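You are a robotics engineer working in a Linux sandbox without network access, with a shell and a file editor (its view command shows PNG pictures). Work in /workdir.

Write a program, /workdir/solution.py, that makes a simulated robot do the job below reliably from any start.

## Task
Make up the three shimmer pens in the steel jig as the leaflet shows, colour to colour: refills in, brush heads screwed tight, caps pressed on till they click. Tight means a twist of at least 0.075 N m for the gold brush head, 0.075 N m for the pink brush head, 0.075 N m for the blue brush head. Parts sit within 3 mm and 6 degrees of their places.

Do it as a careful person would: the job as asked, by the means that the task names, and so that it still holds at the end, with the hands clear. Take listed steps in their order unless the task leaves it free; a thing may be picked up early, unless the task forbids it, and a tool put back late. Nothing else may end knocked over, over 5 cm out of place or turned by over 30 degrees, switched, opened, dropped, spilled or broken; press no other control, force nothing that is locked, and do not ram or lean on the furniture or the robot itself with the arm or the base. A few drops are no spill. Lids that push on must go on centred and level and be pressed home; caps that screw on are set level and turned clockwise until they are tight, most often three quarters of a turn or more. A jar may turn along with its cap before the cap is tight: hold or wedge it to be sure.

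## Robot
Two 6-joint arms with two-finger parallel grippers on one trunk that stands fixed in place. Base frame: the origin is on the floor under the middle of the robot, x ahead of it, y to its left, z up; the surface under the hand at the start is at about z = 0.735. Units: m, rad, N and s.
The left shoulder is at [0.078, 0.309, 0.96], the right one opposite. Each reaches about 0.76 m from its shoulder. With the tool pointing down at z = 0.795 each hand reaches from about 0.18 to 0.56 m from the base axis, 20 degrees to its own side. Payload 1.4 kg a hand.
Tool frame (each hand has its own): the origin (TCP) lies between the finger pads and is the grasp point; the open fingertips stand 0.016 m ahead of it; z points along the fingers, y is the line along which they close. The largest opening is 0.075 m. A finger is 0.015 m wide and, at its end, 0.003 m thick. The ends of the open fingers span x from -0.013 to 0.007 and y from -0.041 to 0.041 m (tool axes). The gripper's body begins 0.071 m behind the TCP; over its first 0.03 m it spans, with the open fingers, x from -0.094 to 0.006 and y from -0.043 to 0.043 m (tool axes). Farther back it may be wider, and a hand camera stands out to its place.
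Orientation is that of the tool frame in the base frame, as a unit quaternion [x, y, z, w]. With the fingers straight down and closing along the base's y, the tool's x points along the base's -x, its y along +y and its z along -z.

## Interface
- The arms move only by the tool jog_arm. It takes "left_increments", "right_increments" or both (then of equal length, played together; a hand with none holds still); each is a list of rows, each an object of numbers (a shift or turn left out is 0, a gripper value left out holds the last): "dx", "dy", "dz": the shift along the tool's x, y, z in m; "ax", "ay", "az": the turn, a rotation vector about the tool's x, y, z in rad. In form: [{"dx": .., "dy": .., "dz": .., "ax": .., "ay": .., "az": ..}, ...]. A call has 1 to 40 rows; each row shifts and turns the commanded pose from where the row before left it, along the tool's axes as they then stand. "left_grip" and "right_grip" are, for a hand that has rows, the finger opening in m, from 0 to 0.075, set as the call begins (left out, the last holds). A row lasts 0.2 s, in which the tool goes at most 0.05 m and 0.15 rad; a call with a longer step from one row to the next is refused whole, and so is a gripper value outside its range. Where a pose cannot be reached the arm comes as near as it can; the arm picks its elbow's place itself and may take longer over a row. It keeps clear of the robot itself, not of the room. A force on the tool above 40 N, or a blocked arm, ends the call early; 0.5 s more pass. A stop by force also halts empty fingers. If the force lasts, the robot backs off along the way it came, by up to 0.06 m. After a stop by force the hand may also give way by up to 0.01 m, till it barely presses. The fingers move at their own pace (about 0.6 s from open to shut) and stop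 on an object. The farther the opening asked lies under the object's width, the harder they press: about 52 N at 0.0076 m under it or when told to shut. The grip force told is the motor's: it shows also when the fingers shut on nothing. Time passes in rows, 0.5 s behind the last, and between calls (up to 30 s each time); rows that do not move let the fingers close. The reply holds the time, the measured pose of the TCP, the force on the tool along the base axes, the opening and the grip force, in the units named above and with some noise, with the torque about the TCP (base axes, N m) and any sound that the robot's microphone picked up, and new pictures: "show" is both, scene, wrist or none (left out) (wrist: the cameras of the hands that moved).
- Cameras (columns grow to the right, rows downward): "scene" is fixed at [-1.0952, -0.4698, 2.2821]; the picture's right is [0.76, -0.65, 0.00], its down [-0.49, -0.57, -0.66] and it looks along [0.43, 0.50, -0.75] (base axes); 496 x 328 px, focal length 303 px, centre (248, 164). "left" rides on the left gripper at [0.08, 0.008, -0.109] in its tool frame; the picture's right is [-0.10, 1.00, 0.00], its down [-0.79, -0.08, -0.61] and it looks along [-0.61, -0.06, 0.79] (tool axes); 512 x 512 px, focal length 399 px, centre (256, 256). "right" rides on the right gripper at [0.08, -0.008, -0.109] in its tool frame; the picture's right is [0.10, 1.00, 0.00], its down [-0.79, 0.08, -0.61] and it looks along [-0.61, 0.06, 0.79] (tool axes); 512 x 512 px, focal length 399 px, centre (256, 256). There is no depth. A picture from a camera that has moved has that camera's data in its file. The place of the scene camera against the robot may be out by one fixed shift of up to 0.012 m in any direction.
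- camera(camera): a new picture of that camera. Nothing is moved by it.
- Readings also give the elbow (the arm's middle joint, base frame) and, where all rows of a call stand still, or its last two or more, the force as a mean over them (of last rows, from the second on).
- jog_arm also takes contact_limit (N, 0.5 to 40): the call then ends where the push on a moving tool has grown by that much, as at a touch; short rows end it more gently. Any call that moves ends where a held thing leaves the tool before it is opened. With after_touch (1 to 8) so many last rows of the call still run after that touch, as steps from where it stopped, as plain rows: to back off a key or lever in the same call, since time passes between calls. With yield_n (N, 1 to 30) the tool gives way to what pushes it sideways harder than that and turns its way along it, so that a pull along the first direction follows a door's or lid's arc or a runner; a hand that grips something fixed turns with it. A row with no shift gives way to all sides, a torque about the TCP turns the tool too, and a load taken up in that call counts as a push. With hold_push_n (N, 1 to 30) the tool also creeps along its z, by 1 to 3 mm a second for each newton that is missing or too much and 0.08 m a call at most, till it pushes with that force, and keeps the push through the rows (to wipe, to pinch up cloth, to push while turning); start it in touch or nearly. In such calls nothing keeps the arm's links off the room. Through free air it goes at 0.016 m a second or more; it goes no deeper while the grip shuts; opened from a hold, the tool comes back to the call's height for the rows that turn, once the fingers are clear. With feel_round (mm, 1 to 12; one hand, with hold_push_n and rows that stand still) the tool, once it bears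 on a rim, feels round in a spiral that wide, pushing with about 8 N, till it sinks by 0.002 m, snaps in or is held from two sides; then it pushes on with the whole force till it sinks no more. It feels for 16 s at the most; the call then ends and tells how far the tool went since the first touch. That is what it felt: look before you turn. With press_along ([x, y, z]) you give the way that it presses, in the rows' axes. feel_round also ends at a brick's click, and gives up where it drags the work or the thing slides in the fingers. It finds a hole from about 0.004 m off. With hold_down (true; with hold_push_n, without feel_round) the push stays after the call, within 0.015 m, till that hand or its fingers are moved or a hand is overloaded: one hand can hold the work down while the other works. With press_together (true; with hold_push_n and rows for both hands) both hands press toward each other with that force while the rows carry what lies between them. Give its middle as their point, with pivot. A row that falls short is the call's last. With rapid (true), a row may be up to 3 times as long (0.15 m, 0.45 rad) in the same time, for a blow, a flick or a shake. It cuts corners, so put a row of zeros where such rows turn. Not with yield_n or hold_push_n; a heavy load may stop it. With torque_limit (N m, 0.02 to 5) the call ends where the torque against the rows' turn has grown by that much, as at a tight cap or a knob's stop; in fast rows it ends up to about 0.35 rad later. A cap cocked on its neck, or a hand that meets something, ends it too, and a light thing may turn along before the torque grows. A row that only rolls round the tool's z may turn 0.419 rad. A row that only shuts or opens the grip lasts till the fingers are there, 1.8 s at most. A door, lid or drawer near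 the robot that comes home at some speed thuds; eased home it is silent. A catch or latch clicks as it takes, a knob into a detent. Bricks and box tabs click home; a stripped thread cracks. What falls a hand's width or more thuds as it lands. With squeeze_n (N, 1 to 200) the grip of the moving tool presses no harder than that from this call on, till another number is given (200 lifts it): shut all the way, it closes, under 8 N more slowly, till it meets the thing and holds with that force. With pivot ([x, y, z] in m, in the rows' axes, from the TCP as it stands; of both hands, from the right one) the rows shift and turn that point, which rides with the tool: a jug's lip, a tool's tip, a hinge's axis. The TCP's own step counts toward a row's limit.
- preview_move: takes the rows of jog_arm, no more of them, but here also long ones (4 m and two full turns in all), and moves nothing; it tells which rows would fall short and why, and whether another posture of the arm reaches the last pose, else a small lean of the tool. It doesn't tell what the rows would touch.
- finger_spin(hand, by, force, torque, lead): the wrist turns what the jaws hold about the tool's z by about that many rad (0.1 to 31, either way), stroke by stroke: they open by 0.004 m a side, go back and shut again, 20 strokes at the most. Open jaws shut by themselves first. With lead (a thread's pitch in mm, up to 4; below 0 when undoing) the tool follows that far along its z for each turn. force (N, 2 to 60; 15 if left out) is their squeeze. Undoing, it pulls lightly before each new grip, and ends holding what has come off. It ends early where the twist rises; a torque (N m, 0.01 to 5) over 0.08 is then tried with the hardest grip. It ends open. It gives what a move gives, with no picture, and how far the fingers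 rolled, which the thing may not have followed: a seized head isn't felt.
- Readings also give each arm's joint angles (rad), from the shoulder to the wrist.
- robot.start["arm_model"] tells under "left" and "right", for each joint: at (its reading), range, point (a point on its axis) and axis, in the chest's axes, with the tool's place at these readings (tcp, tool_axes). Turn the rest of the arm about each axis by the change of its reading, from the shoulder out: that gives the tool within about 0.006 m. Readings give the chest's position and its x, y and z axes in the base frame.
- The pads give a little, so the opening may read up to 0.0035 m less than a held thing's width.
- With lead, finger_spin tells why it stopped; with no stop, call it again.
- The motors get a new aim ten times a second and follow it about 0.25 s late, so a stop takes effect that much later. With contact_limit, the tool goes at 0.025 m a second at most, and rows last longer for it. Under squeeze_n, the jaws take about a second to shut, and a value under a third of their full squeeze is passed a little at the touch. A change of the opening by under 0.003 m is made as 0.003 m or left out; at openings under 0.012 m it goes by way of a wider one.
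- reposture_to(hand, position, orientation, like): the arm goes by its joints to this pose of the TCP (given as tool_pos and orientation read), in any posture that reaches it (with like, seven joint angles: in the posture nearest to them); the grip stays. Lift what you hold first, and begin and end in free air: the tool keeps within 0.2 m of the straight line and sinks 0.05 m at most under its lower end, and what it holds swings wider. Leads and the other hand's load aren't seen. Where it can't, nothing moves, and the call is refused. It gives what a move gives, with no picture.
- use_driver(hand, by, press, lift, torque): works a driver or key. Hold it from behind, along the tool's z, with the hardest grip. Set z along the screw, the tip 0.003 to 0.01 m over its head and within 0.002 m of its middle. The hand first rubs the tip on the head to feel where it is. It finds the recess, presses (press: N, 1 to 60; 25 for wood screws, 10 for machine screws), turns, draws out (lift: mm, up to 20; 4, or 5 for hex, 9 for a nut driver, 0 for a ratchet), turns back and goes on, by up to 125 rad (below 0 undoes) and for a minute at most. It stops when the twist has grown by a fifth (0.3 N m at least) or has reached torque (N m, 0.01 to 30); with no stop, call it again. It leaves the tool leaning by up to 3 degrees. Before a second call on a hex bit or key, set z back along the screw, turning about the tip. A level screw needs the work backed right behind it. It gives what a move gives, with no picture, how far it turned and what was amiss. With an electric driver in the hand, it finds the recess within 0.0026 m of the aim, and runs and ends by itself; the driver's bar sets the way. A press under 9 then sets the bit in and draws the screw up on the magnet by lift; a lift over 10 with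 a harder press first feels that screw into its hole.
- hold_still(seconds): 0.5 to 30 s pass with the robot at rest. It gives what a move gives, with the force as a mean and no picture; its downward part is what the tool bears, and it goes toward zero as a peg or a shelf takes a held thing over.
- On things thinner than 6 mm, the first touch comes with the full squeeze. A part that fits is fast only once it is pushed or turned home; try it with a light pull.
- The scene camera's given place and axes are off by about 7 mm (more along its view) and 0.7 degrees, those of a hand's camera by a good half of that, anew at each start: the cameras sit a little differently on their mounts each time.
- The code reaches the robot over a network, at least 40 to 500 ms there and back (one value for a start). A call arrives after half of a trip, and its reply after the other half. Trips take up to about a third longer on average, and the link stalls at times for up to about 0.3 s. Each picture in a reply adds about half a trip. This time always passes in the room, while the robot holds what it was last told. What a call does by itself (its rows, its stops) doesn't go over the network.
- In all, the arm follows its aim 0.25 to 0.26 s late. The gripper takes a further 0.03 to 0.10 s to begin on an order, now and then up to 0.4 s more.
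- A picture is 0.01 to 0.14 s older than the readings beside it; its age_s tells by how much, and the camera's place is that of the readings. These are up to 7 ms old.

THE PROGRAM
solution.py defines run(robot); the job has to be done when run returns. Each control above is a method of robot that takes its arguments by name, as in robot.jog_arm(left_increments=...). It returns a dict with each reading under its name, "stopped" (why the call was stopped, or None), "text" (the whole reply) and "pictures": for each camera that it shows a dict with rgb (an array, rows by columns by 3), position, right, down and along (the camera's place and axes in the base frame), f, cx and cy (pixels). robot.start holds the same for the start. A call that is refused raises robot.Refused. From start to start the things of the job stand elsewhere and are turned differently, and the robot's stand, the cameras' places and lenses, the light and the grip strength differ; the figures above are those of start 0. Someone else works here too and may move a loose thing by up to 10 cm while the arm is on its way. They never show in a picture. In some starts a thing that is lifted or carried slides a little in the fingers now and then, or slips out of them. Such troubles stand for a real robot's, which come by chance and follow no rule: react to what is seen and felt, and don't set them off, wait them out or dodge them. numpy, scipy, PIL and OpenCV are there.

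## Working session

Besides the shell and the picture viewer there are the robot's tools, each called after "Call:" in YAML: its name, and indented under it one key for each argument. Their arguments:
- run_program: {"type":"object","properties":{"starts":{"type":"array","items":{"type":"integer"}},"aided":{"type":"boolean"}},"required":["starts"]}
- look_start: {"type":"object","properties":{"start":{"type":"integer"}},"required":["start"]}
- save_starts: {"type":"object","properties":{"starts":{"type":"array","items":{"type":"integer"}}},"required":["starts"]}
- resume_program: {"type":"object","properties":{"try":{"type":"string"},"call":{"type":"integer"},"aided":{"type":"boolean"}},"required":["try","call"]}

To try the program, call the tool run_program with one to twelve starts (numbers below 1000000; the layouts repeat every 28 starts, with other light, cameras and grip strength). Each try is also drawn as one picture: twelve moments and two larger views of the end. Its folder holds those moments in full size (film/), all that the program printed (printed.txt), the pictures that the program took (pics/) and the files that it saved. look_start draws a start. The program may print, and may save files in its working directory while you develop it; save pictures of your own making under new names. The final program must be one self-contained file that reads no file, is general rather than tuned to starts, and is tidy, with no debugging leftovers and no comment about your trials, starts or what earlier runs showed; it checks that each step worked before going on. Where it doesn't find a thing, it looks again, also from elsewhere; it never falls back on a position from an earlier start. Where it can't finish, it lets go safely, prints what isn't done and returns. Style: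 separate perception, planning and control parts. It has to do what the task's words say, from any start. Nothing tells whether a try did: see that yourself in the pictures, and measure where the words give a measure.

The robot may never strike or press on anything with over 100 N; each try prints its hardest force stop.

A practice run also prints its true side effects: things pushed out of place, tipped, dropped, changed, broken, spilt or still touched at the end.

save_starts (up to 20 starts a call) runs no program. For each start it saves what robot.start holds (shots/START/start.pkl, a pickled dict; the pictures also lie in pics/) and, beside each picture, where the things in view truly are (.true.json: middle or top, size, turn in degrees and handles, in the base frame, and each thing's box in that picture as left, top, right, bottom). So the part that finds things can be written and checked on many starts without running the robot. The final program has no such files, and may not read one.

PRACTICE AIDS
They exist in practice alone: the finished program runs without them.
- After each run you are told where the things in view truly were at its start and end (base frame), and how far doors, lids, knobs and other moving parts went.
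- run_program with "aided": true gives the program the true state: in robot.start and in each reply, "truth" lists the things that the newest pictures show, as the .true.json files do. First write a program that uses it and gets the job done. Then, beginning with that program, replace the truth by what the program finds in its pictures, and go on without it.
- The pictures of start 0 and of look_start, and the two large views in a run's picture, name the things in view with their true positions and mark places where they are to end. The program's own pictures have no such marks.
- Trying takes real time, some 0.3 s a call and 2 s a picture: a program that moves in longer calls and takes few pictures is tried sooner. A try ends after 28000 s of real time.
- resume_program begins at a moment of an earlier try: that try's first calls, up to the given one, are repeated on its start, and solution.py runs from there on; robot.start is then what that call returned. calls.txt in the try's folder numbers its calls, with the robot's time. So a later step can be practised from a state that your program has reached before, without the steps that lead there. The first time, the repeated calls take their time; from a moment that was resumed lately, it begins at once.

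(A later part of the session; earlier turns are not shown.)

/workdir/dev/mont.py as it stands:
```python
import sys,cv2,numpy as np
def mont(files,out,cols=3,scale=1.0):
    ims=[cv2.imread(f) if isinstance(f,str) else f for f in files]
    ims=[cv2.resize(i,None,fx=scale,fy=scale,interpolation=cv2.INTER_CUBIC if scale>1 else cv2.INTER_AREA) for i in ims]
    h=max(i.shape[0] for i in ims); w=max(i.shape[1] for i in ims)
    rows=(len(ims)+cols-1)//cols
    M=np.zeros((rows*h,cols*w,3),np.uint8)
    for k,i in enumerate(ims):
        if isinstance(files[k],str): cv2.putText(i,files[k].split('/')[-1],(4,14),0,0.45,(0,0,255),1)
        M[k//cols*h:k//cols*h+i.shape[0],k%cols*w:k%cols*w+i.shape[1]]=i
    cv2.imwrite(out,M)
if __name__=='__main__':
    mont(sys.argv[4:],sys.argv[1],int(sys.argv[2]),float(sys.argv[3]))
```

View /tmp/m.png

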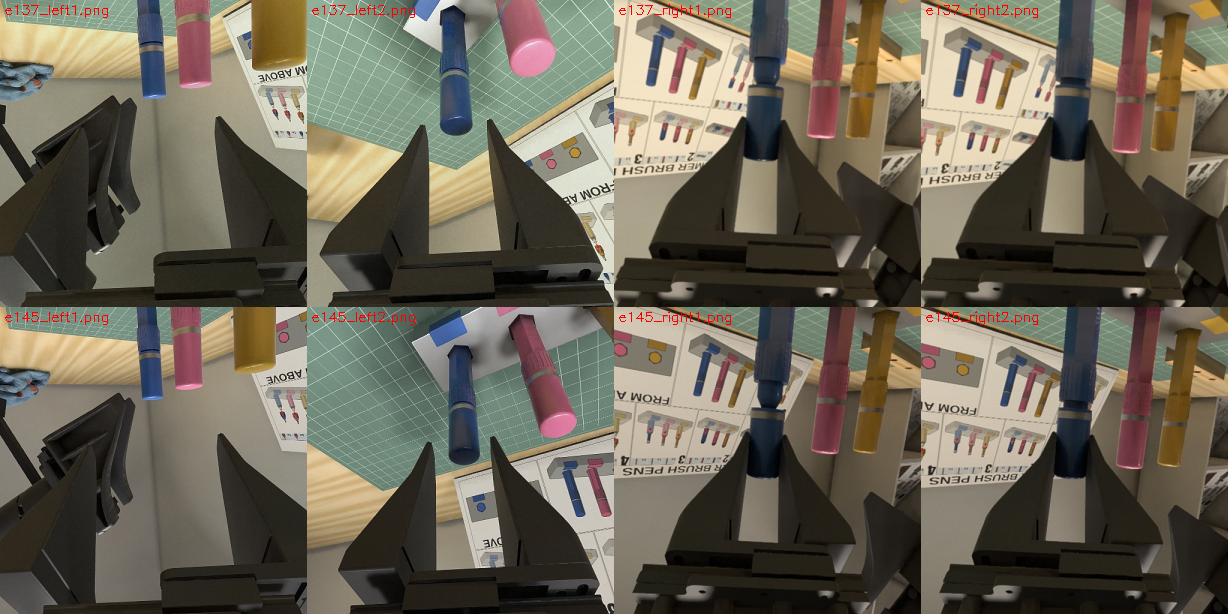

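View /tmp/m2.png

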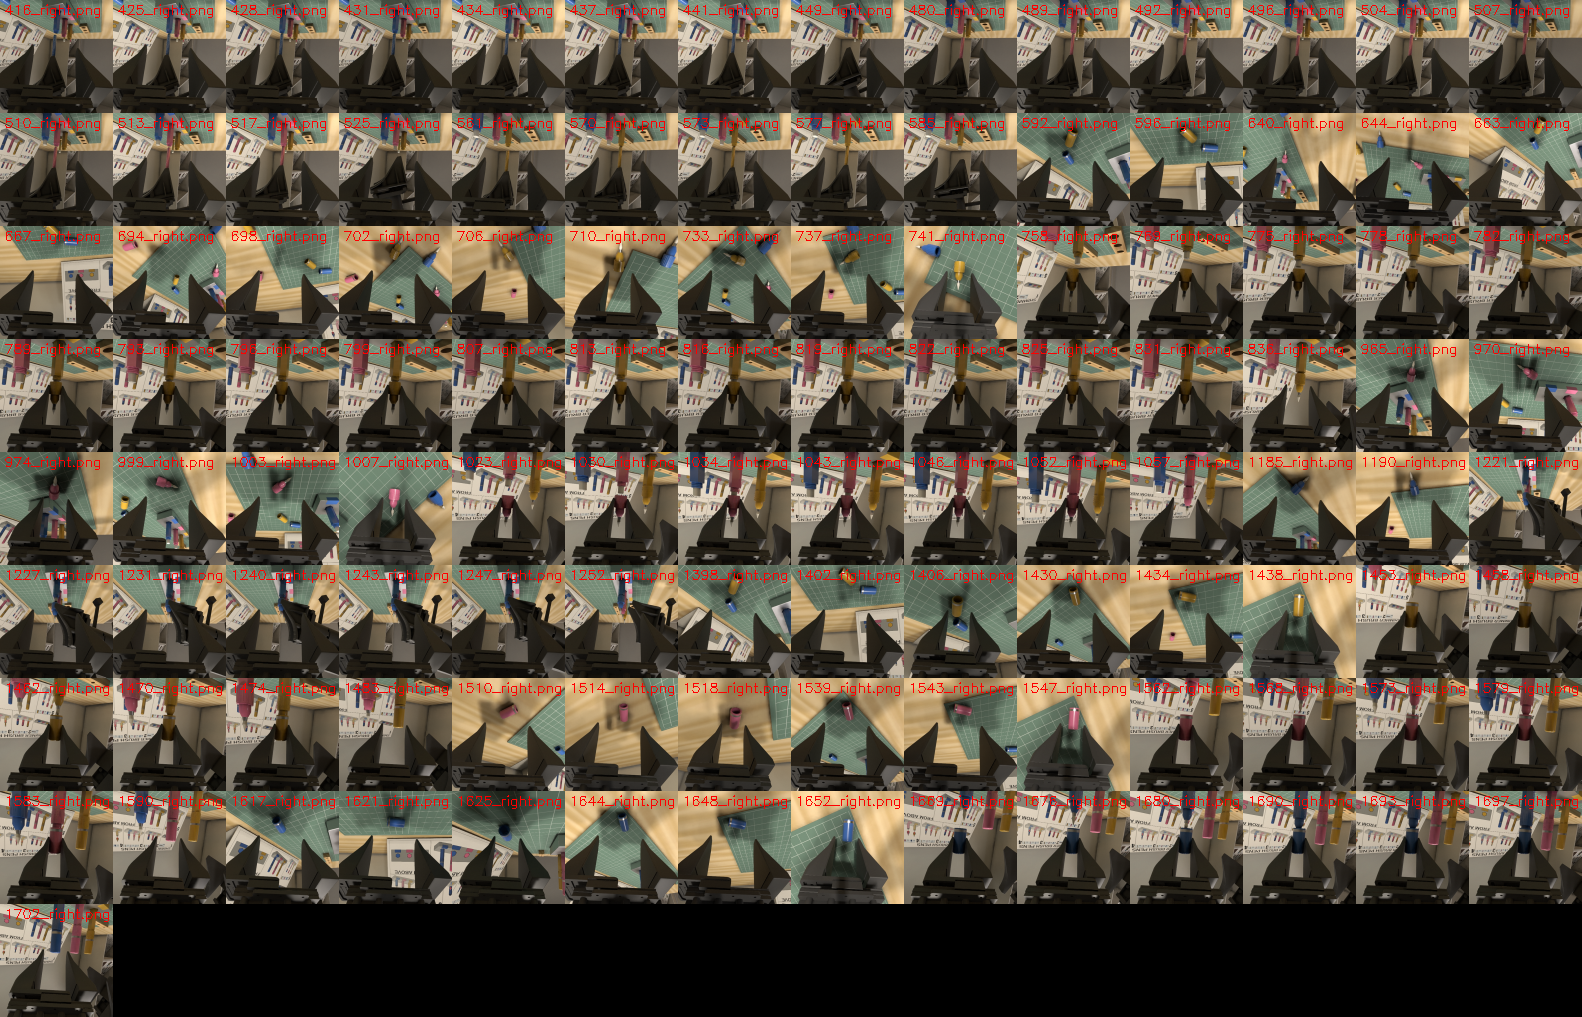

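Call:
run_program:
  starts: [148,149,150,151,152,153,154,155,156,157,158,159]

```text
start 148: the program ran to its end; ended at 2128 s after 1440 calls; force stops 0; side effects: none; picture: runs/050_start148/film.png
truly, at the start (base frame, m): gold pen barrel middle [0.47, 0.15, 0.783], turned -90.0 degrees; pink pen barrel middle [0.47, 0.095, 0.783], turned -90.0 degrees; blue pen barrel middle [0.47, 0.205, 0.783], turned -90.0 degrees; gold brush head middle [0.436, -0.405, 0.754], turned -137.0 degrees; gold pen cap middle [0.532, -0.22, 0.751], turned 102.0 degrees; pink brush head middle [0.38, -0.23, 0.745], turned -112.0 degrees; pink pen cap middle [0.657, -0.197, 0.752], turned 29.0 degrees; blue brush head middle [0.523, -0.323, 0.752], turned -135.0 degrees; steel pen jig middle [0.505, -0.07, 0.756], turned -90.0 degrees; green project board middle [0.555, -0.07, 0.749], turned -90.0 degrees
truly, at the end (base frame, m): pink pen barrel middle [0.505, -0.07, 0.791], turned -153.0 degrees; blue pen barrel middle [0.504, -0.13, 0.791], turned -151.0 degrees; gold brush head middle [0.505, -0.01, 0.856], turned -170.0 degrees; gold pen cap middle [0.505, -0.01, 0.87], turned -163.0 degrees; pink brush head middle [0.505, -0.07, 0.856], turned -110.0 degrees; pink pen cap middle [0.505, -0.07, 0.87], turned 164.0 degrees; blue brush head middle [0.504, -0.13, 0.856], turned -172.0 degrees; blue pen cap middle [0.504, -0.13, 0.87], turned -113.0 degrees; steel pen jig middle [0.505, -0.07, 0.756], turned -90.0 degrees; green project board middle [0.555, -0.07, 0.749], turned -90.0 degrees
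All three pens are made up: refills in, heads tight, caps clicked.

start 149: the program ran to its end; ended at 2053 s after 1394 calls; force stops 0; side effects: none; picture: runs/050_start149/film.png
truly, at the start (base frame, m): pink pen barrel middle [0.47, 0.245, 0.783], turned -90.0 degrees; pink shimmer refill middle [0.57, 0.355, 0.783], turned -90.0 degrees; blue pen barrel middle [0.47, 0.355, 0.783], turned -90.0 degrees; gold brush head middle [0.519, -0.178, 0.752], turned 46.0 degrees; blue brush head middle [0.491, -0.251, 0.752], turned -97.0 degrees; blue t-shirt middle [0.391, -0.656, 0.765], its own corners (two of the hem, then the upper outer ends) [[0.359, -0.668, 0.744], [0.385, -0.675, 0.736], [0.449, -0.743, 0.736], [0.364, -0.557, 0.737]], the middle of its top edge [0.435, -0.64, 0.737], 21% lying open
truly, at the end (base frame, m): pink pen barrel middle [0.505, 0.08, 0.791], turned -92.0 degrees; blue pen barrel middle [0.505, 0.02, 0.791], turned -155.0 degrees; pink brush head middle [0.505, 0.08, 0.856], turned -147.0 degrees; pink pen cap middle [0.505, 0.08, 0.87], turned 168.0 degrees; blue brush head middle [0.505, 0.02, 0.856], turned -139.0 degrees; blue pen cap middle [0.505, 0.02, 0.87], turned -107.0 degrees; steel pen jig middle [0.505, 0.08, 0.756], turned -90.0 degrees; green project board middle [0.555, 0.08, 0.749], turned -90.0 degrees; blue t-shirt middle [0.391, -0.656, 0.765], its own corners (two of the hem, then the upper outer ends) [[0.359, -0.668, 0.744], [0.385, -0.675, 0.736], [0.449, -0.743, 0.736], [0.364, -0.557, 0.737]], the middle of its top edge [0.435, -0.64, 0.737], 21% lying open
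All three pens are made up: refills in, heads tight, caps clicked.

start 150: the program ran to its end; ended at 2075 s after 1327 calls; force stops 0; side effects: none; picture: runs/050_start150/film.png
truly, at the start (base frame, m): gold pen barrel middle [0.47, 0.1, 0.783], turned -90.0 degrees; gold shimmer refill middle [0.57, 0.045, 0.783], turned -90.0 degrees; blue pen barrel middle [0.47, 0.155, 0.783], turned -90.0 degrees; blue shimmer refill middle [0.57, 0.1, 0.783], turned -90.0 degrees; gold brush head middle [0.343, -0.307, 0.743], turned 28.0 degrees; gold pen cap middle [0.619, -0.28, 0.752], turned -148.0 degrees; pink brush head middle [0.4, -0.252, 0.752], turned -127.0 degrees; pink pen cap middle [0.521, -0.289, 0.752], turned -22.0 degrees; blue brush head middle [0.463, -0.44, 0.752], turned -76.0 degrees; blue pen cap middle [0.662, -0.369, 0.752], turned 56.0 degrees; steel pen jig middle [0.505, -0.12, 0.756], turned -90.0 degrees; green project board middle [0.555, -0.12, 0.749], turned -90.0 degrees
truly, at the end (base frame, m): pink pen barrel middle [0.505, -0.12, 0.791], turned -152.0 degrees; blue pen barrel middle [0.505, -0.18, 0.791], turned -153.0 degrees; gold pen cap middle [0.505, -0.06, 0.87], turned -139.0 degrees; pink brush head middle [0.505, -0.12, 0.856], turned -150.0 degrees; pink pen cap middle [0.505, -0.12, 0.87], turned -173.0 degrees; blue brush head middle [0.505, -0.18, 0.856], turned -157.0 degrees; blue pen cap middle [0.505, -0.18, 0.87], turned -61.0 degrees; steel pen jig middle [0.505, -0.12, 0.756], turned -90.0 degrees; green project board middle [0.555, -0.12, 0.749], turned -90.0 degrees
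All three pens are made up: refills in, heads tight, caps clicked.

start 151: the program ran to its end; ended at 2209 s after 1382 calls; force stops 0; side effects: none; picture: runs/050_start151/film.png
truly, at the start (base frame, m): gold pen barrel middle [0.47, 0.3, 0.783], turned -90.0 degrees; gold shimmer refill middle [0.57, 0.245, 0.783], turned -90.0 degrees; pink pen barrel middle [0.47, 0.245, 0.783], turned -90.0 degrees; pink shimmer refill middle [0.57, 0.355, 0.783], turned -90.0 degrees; blue pen barrel middle [0.47, 0.355, 0.783], turned -90.0 degrees; gold brush head middle [0.431, -0.27, 0.745], turned 20.0 degrees; gold pen cap middle [0.522, -0.066, 0.752], turned 158.0 degrees; pink brush head middle [0.364, -0.058, 0.743], turned 166.0 degrees; pink pen cap middle [0.61, -0.085, 0.752], turned 111.0 degrees; blue brush head middle [0.486, -0.212, 0.752], turned -3.0 degrees; blue pen cap middle [0.588, -0.039, 0.752], turned -17.0 degrees; steel pen jig middle [0.505, 0.08, 0.756], turned -90.0 degrees; green project board middle [0.555, 0.08, 0.749], turned -90.0 degrees
truly, at the end (base frame, m): pink pen barrel middle [0.505, 0.08, 0.791], turned -92.0 degrees; blue pen barrel middle [0.505, 0.02, 0.791], turned -153.0 degrees; pink brush head middle [0.505, 0.08, 0.856], turned 3.0 degrees; pink pen cap middle [0.505, 0.08, 0.87], turned -102.0 degrees; blue brush head middle [0.505, 0.02, 0.856], turned -158.0 degrees; blue pen cap middle [0.505, 0.02, 0.87], turned -132.0 degrees; steel pen jig middle [0.505, 0.08, 0.756], turned -90.0 degrees; green project board middle [0.555, 0.08, 0.749], turned -90.0 degrees; blue t-shirt middle [0.391, -0.656, 0.765], its own corners (two of the hem, then the upper outer ends) [[0.359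, -0.668, 0.744], [0.385, -0.674, 0.736], [0.449, -0.743, 0.736], [0.364, -0.557, 0.737]], the middle of its top edge [0.435, -0.64, 0.737], 21% lying open
All three pens are made up: refills in, heads tight, caps clicked.

start 152: the program ran to its end; ended at 2265 s after 1384 calls; force stops 0; side effects: none; picture: runs/050_start152/film.png
truly, at the start (base frame, m): pink pen barrel middle [0.47, 0.095, 0.783], turned -90.0 degrees; blue pen barrel middle [0.47, 0.205, 0.783], turned -90.0 degrees; blue shimmer refill middle [0.57, 0.15, 0.783], turned -90.0 degrees; gold brush head middle [0.45, -0.348, 0.751], turned 135.0 degrees; pink brush head middle [0.349, -0.163, 0.743], turned -19.0 degrees; blue brush head middle [0.547, -0.285, 0.752], turned 71.0 degrees; blue pen cap middle [0.642, -0.282, 0.752], turned 131.0 degrees; steel pen jig middle [0.505, -0.07, 0.756], turned -90.0 degrees; green project board middle [0.555, -0.07, 0.749], turned -90.0 degrees
truly, at the end (base frame, m): blue pen barrel middle [0.505, -0.131, 0.791], turned -153.0 degrees; gold pen cap middle [0.505, -0.01, 0.87], turned -171.0 degrees; pink brush head middle [0.505, -0.07, 0.856], turned 94.0 degrees; pink pen cap middle [0.505, -0.07, 0.87], turned -163.0 degrees; blue brush head middle [0.505, -0.131, 0.856], turned -150.0 degrees; blue pen cap middle [0.505, -0.131, 0.87], turned -144.0 degrees; steel pen jig middle [0.505, -0.07, 0.756], turned -90.0 degrees; green project board middle [0.555, -0.07, 0.749], turned -90.0 degrees
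All three pens are made up: refills in, heads tight, caps clicked.

start 153: the program ran to its end; ended at 1978 s after 1330 calls; force stops 0; side effects: none; picture: runs/050_start153/film.png
truly, at the start (base frame, m): gold pen barrel middle [0.47, 0.3, 0.783], turned -90.0 degrees; gold shimmer refill middle [0.57, 0.245, 0.783], turned -90.0 degrees; pink pen barrel middle [0.47, 0.245, 0.783], turned -90.0 degrees; pink shimmer refill middle [0.57, 0.355, 0.783], turned -90.0 degrees; blue pen barrel middle [0.47, 0.355, 0.783], turned -90.0 degrees; gold brush head middle [0.324, -0.218, 0.743], turned -113.0 degrees; pink brush head middle [0.373, -0.079, 0.746], turned -2.0 degrees; pink pen cap middle [0.583, -0.303, 0.746], turned -69.0 degrees; blue brush head middle [0.533, -0.286, 0.744], turned -137.0 degrees; blue pen cap middle [0.603, -0.039, 0.752], turned 13.0 degrees; steel pen jig middle [0.505, 0.08, 0.756], turned -90.0 degrees; green project board middle [0.555, 0.08, 0.749], turned -90.0 degrees
truly, at the end (base frame, m): gold pen barrel middle [0.505, 0.14, 0.791], turned -92.0 degrees; pink pen barrel middle [0.505, 0.08, 0.791], turned -93.0 degrees; blue pen barrel middle [0.505, 0.02, 0.791], turned -153.0 degrees; gold brush head middle [0.505, 0.14, 0.856], turned -27.0 degrees; pink brush head middle [0.505, 0.08, 0.856], turned -139.0 degrees; pink pen cap middle [0.505, 0.08, 0.87], turned 17.0 degrees; blue brush head middle [0.505, 0.02, 0.856], turned -159.0 degrees; blue pen cap middle [0.505, 0.02, 0.87], turned -74.0 degrees; steel pen jig middle [0.505, 0.08, 0.756], turned -90.0 degrees; green project board middle [0.555, 0.08, 0.749], turned -90.0 degrees; blue t-shirt middle [0.391, -0.656,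 0.765], its own corners (two of the hem, then the upper outer ends) [[0.359, -0.668, 0.744], [0.385, -0.675, 0.736], [0.449, -0.743, 0.736], [0.364, -0.557, 0.737]], the middle of its top edge [0.435, -0.64, 0.737], 21% lying open
All three pens are made up: refills in, heads tight, caps clicked.

start 154: the program ran to its end; ended at 2330 s after 1507 calls; force stops 0; side effects: none; picture: runs/050_start154/film.png
truly, at the start (base frame, m): gold pen barrel middle [0.47, 0.3, 0.783], turned -90.0 degrees; pink shimmer refill middle [0.57, 0.355, 0.783], turned -90.0 degrees; blue pen barrel middle [0.47, 0.355, 0.783], turned -90.0 degrees; blue brush head middle [0.438, -0.223, 0.752], turned 171.0 degrees; blue pen cap middle [0.578, -0.305, 0.746], turned 65.0 degrees; blue t-shirt middle [0.391, -0.656, 0.765], its own corners (two of the hem, then the upper outer ends) [[0.359, -0.668, 0.744], [0.385, -0.674, 0.736], [0.449, -0.743, 0.736], [0.364, -0.557, 0.737]], the middle of its top edge [0.435, -0.64, 0.737], 21% lying open
truly, at the end (base frame, m): pink pen barrel middle [0.505, 0.08, 0.791], turned -93.0 degrees; blue pen barrel middle [0.504, 0.02, 0.791], turned -93.0 degrees; pink brush head middle [0.505, 0.08, 0.856], turned -164.0 degrees; pink pen cap middle [0.505, 0.08, 0.87], turned 137.0 degrees; blue brush head middle [0.504, 0.02, 0.856], turned -139.0 degrees; blue pen cap middle [0.504, 0.02, 0.87], turned 78.0 degrees; steel pen jig middle [0.505, 0.08, 0.756], turned -90.0 degrees; green project board middle [0.555, 0.08, 0.749], turned -90.0 degrees; blue t-shirt middle [0.391, -0.656, 0.765], its own corners (two of the hem, then the upper outer ends) [[0.359, -0.668, 0.744], [0.385, -0.674, 0.736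], [0.449, -0.743, 0.736], [0.364, -0.557, 0.737]], the middle of its top edge [0.435, -0.64, 0.737], 21% lying open
All three pens are made up: refills in, heads tight, caps clicked.

start 155: the program ran to its end; ended at 2469 s after 1331 calls; force stops 0; side effects: none; picture: runs/050_start155/film.png
truly, at the start (base frame, m): gold pen barrel middle [0.47, 0.3, 0.783], turned -90.0 degrees; pink pen barrel middle [0.47, 0.245, 0.783], turned -90.0 degrees; pink shimmer refill middle [0.57, 0.355, 0.783], turned -90.0 degrees; blue pen barrel middle [0.47, 0.355, 0.783], turned -90.0 degrees; gold brush head middle [0.522, -0.181, 0.752], turned -152.0 degrees; blue brush head middle [0.419, -0.264, 0.752], turned -102.0 degrees; blue t-shirt middle [0.391, -0.656, 0.765], its own corners (two of the hem, then the upper outer ends) [[0.359, -0.668, 0.744], [0.385, -0.674, 0.736], [0.449, -0.743, 0.736], [0.364, -0.557, 0.737]], the middle of its top edge [0.435, -0.64, 0.737], 21% lying open
truly, at the end (base frame, m): pink pen barrel middle [0.505, 0.08, 0.791], turned -151.0 degrees; blue pen barrel middle [0.504, 0.02, 0.791], turned -151.0 degrees; pink brush head middle [0.505, 0.08, 0.856], turned -138.0 degrees; pink pen cap middle [0.505, 0.08, 0.87], turned 17.0 degrees; blue brush head middle [0.504, 0.02, 0.856], turned -135.0 degrees; blue pen cap middle [0.504, 0.02, 0.87], turned -137.0 degrees; steel pen jig middle [0.505, 0.08, 0.756], turned -90.0 degrees; green project board middle [0.555, 0.08, 0.749], turned -90.0 degrees; blue t-shirt middle [0.391, -0.656, 0.765], its own corners (two of the hem, then the upper outer ends) [[0.359, -0.668, 0.744], [0.385, -0.674, 0.736], [0.449, -0.743, 0.736], [0.364, -0.557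, 0.737]], the middle of its top edge [0.435, -0.64, 0.737], 21% lying open
All three pens are made up: refills in, heads tight, caps clicked.

start 156: the program ran to its end; ended at 2149 s after 1297 calls; force stops 0; side effects: none; picture: runs/050_start156/film.png
truly, at the start (base frame, m): gold pen barrel middle [0.47, 0.3, 0.783], turned -90.0 degrees; pink pen barrel middle [0.47, 0.245, 0.783], turned -90.0 degrees; pink shimmer refill middle [0.57, 0.355, 0.783], turned -90.0 degrees; blue pen barrel middle [0.47, 0.355, 0.783], turned -90.0 degrees; gold brush head middle [0.526, -0.164, 0.752], turned 54.0 degrees; pink pen cap middle [0.613, -0.103, 0.752], turned -8.0 degrees; blue brush head middle [0.376, -0.195, 0.745], turned 117.0 degrees; blue pen cap middle [0.65, -0.063, 0.752], turned -29.0 degrees; blue t-shirt middle [0.391, -0.656, 0.765], its own corners (two of the hem, then the upper outer ends) [[0.359, -0.668, 0.744], [0.385, -0.674, 0.736], [0.449, -0.743, 0.736], [0.364, -0.557, 0.737]], the middle of its top edge [0.435, -0.64, 0.737], 21% lying open
truly, at the end (base frame, m): pink pen barrel middle [0.505, 0.08, 0.791], turned -95.0 degrees; blue pen barrel middle [0.505, 0.02, 0.791], turned -153.0 degrees; pink brush head middle [0.505, 0.08, 0.856], turned -141.0 degrees; pink pen cap middle [0.505, 0.08, 0.87], turned -135.0 degrees; blue brush head middle [0.505, 0.02, 0.856], turned 162.0 degrees; blue pen cap middle [0.505, 0.02, 0.87], turned 166.0 degrees; steel pen jig middle [0.505, 0.08, 0.756], turned -90.0 degrees; green project board middle [0.555, 0.08, 0.749], turned -90.0 degrees; blue t-shirt middle [0.391, -0.656, 0.765], its own corners (two of the hem, then the upper outer ends)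 [[0.359, -0.668, 0.744], [0.385, -0.674, 0.736], [0.449, -0.743, 0.736], [0.364, -0.557, 0.737]], the middle of its top edge [0.435, -0.64, 0.737], 21% lying open
All three pens are made up: refills in, heads tight, caps clicked.

start 157: the program ran to its end; ended at 2326 s after 1405 calls; force stops 0; side effects: none; picture: runs/050_start157/film.png
truly, at the start (base frame, m): gold pen barrel middle [0.47, 0.2, 0.783], turned -90.0 degrees; pink pen barrel middle [0.47, 0.145, 0.783], turned -90.0 degrees; blue pen barrel middle [0.47, 0.255, 0.783], turned -90.0 degrees; gold brush head middle [0.556, -0.314, 0.752], turned -81.0 degrees; gold pen cap middle [0.591, -0.289, 0.752], turned -117.0 degrees; pink brush head middle [0.501, -0.177, 0.752], turned -151.0 degrees; pink pen cap middle [0.546, -0.145, 0.752], turned 139.0 degrees; blue brush head middle [0.496, -0.247, 0.752], turned 135.0 degrees; blue pen cap middle [0.589, -0.378, 0.746], turned -6.0 degrees; blue t-shirt middle [0.391, -0.756, 0.765], its own corners (two of the hem, then the upper outer ends) [[0.359, -0.768, 0.744], [0.385, -0.774, 0.736], [0.45, -0.843, 0.736], [0.364, -0.657, 0.737]], the middle of its top edge [0.435, -0.74, 0.737], 21% lying open
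truly, at the end (base frame, m): blue pen barrel middle [0.505, -0.08, 0.791], turned -152.0 degrees; gold pen cap middle [0.505, 0.04, 0.87], turned -135.0 degrees; pink brush head middle [0.505, -0.02, 0.856], turned -146.0 degrees; pink pen cap middle [0.505, -0.02, 0.87], turned -134.0 degrees; blue brush head middle [0.505, -0.08, 0.856], turned -164.0 degrees; blue pen cap middle [0.505, -0.08, 0.87], turned 136.0 degrees; steel pen jig middle [0.505, -0.02, 0.756], turned -90.0 degrees; green project board middle [0.555, -0.02, 0.749], turned -90.0 degrees
All three pens are made up: refills in, heads tight, caps clicked.

start 158: the program ran to its end; ended at 2391 s after 1439 calls; force stops 0; side effects: none; picture: runs/050_start158/film.png
truly, at the start (base frame, m): pink pen barrel middle [0.47, 0.245, 0.783], turned -90.0 degrees; pink shimmer refill middle [0.57, 0.355, 0.783], turned -90.0 degrees; blue pen barrel middle [0.47, 0.355, 0.783], turned -90.0 degrees; gold pen cap middle [0.649, -0.035, 0.752], turned 98.0 degrees; pink pen cap middle [0.612, -0.057, 0.752], turned 89.0 degrees; blue brush head middle [0.423, -0.171, 0.752], turned -136.0 degrees; blue t-shirt middle [0.391, -0.656, 0.765], its own corners (two of the hem, then the upper outer ends) [[0.359, -0.668, 0.744], [0.385, -0.675, 0.736], [0.449, -0.743, 0.736], [0.364, -0.557, 0.737]], the middle of its top edge [0.435, -0.64, 0.737], 21% lying open
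truly, at the end (base frame, m): pink pen barrel middle [0.505, 0.08, 0.791], turned -91.0 degrees; blue pen barrel middle [0.505, 0.02, 0.791], turned -153.0 degrees; pink brush head middle [0.505, 0.08, 0.856], turned -141.0 degrees; pink pen cap middle [0.505, 0.08, 0.87], turned -103.0 degrees; blue brush head middle [0.505, 0.02, 0.856], turned -129.0 degrees; blue pen cap middle [0.505, 0.02, 0.87], turned -124.0 degrees; steel pen jig middle [0.505, 0.08, 0.756], turned -90.0 degrees; green project board middle [0.555, 0.08, 0.749], turned -90.0 degrees; blue t-shirt middle [0.391, -0.656, 0.765], its own corners (two of the hem, then the upper outer ends) [[0.359, -0.668, 0.744], [0.385, -0.675, 0.736], [0.449, -0.743, 0.736], [0.364, -0.557, 0.737]], the middle of its top edge [0.435, -0.64, 0.737], 21% lying open
All three pens are made up: refills in, heads tight, caps clicked.

start 159: the program ran to its end; ended at 2454 s after 1294 calls; force stops 0; side effects: none; picture: runs/050_start159/film.png
truly, at the start (base frame, m): gold pen barrel middle [0.47, 0.25, 0.783], turned -90.0 degrees; pink pen barrel middle [0.47, 0.195, 0.783], turned -90.0 degrees; blue pen barrel middle [0.47, 0.305, 0.783], turned -90.0 degrees; gold brush head middle [0.345, -0.232, 0.743], turned -8.0 degrees; gold pen cap middle [0.554, -0.092, 0.751], turned -169.0 degrees; pink brush head middle [0.4, -0.081, 0.752], turned 142.0 degrees; blue brush head middle [0.434, -0.178, 0.752], turned -104.0 degrees; blue pen cap middle [0.66, -0.227, 0.752], turned -73.0 degrees; steel pen jig middle [0.505, 0.03, 0.756], turned -90.0 degrees; green project board middle [0.555, 0.03, 0.749], turned -90.0 degrees
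truly, at the end (base frame, m): blue pen barrel middle [0.505, -0.03, 0.791], turned -154.0 degrees; gold pen cap middle [0.505, 0.09, 0.87], turned -143.0 degrees; pink brush head middle [0.505, 0.03, 0.856], turned -139.0 degrees; pink pen cap middle [0.505, 0.03, 0.87], turned -164.0 degrees; blue brush head middle [0.505, -0.03, 0.856], turned -168.0 degrees; blue pen cap middle [0.505, -0.03, 0.87], turned -129.0 degrees; steel pen jig middle [0.505, 0.03, 0.756], turned -90.0 degrees; green project board middle [0.555, 0.03, 0.749], turned -90.0 degrees; blue t-shirt middle [0.391, -0.706, 0.765], its own corners (two of the hem, then the upper outer ends) [[0.359, -0.718, 0.744], [0.385, -0.725, 0.736], [0.449, -0.793, 0.736], [0.364, -0.607, 0.737]], the middle of its top edge [0.435, -0.69, 0.737], 21% lying open
All three pens are made up: refills in, heads tight, caps clicked.
```

```bash
cd /workdir/dev; L=""; for s in 149 151 153 154 155 156 158; do f=$(ls ../runs/050_start$s/pics/*_right.png | sort -V | tail -1); python3 -c "
import cv2,sys; im=cv2.imread('$f'); cv2.imwrite('/tmp/g$s.png',im)"; L="$L /tmp/g$s.png"; done; python3 mont.py /tmp/m.png 4 0.75 $L; cmp ../solution.py bak/final_049.py && cmp ../solution.py ../runs/050_start159/solution.py && echo same
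```

```text
same
```

View /tmp/m.png

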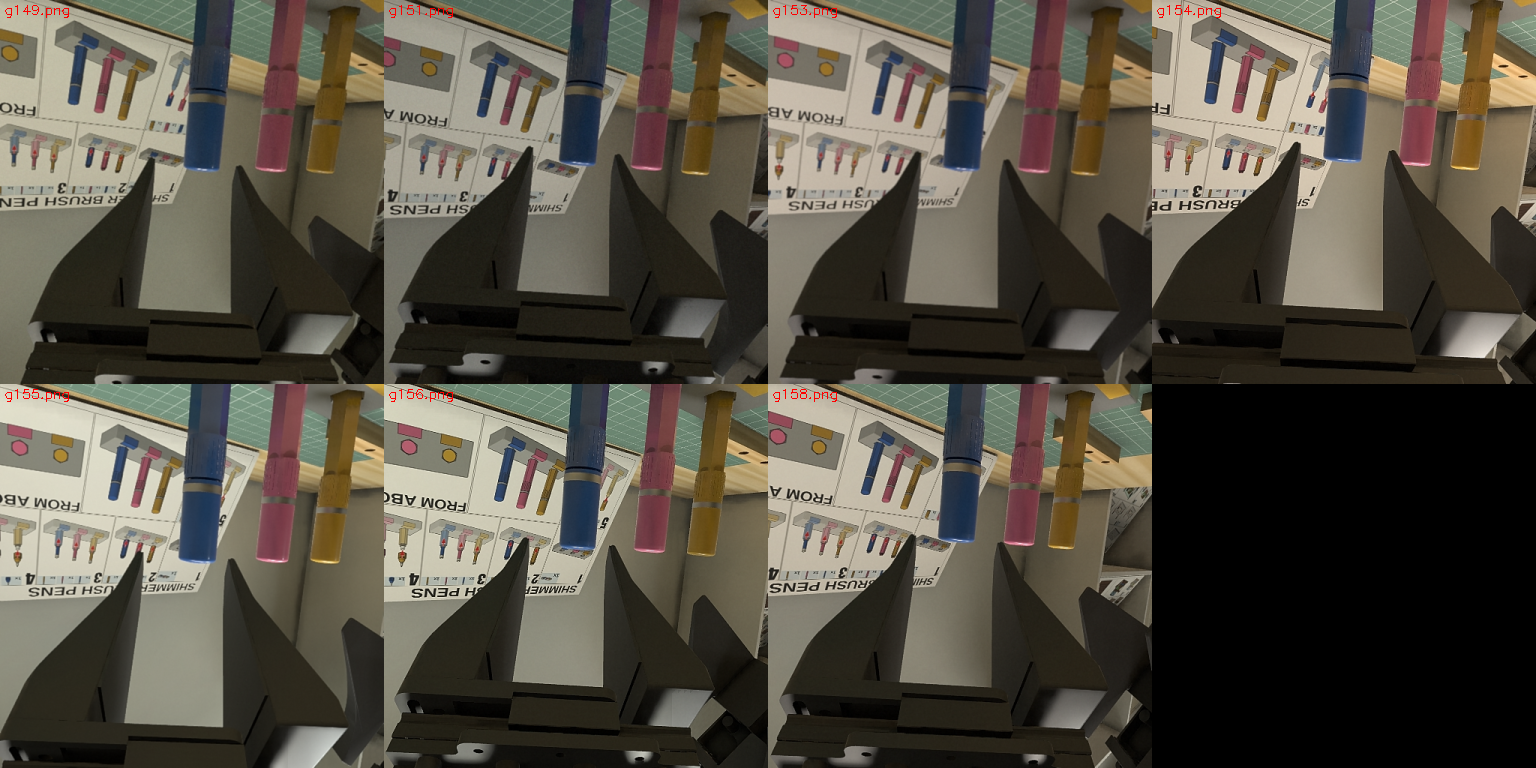

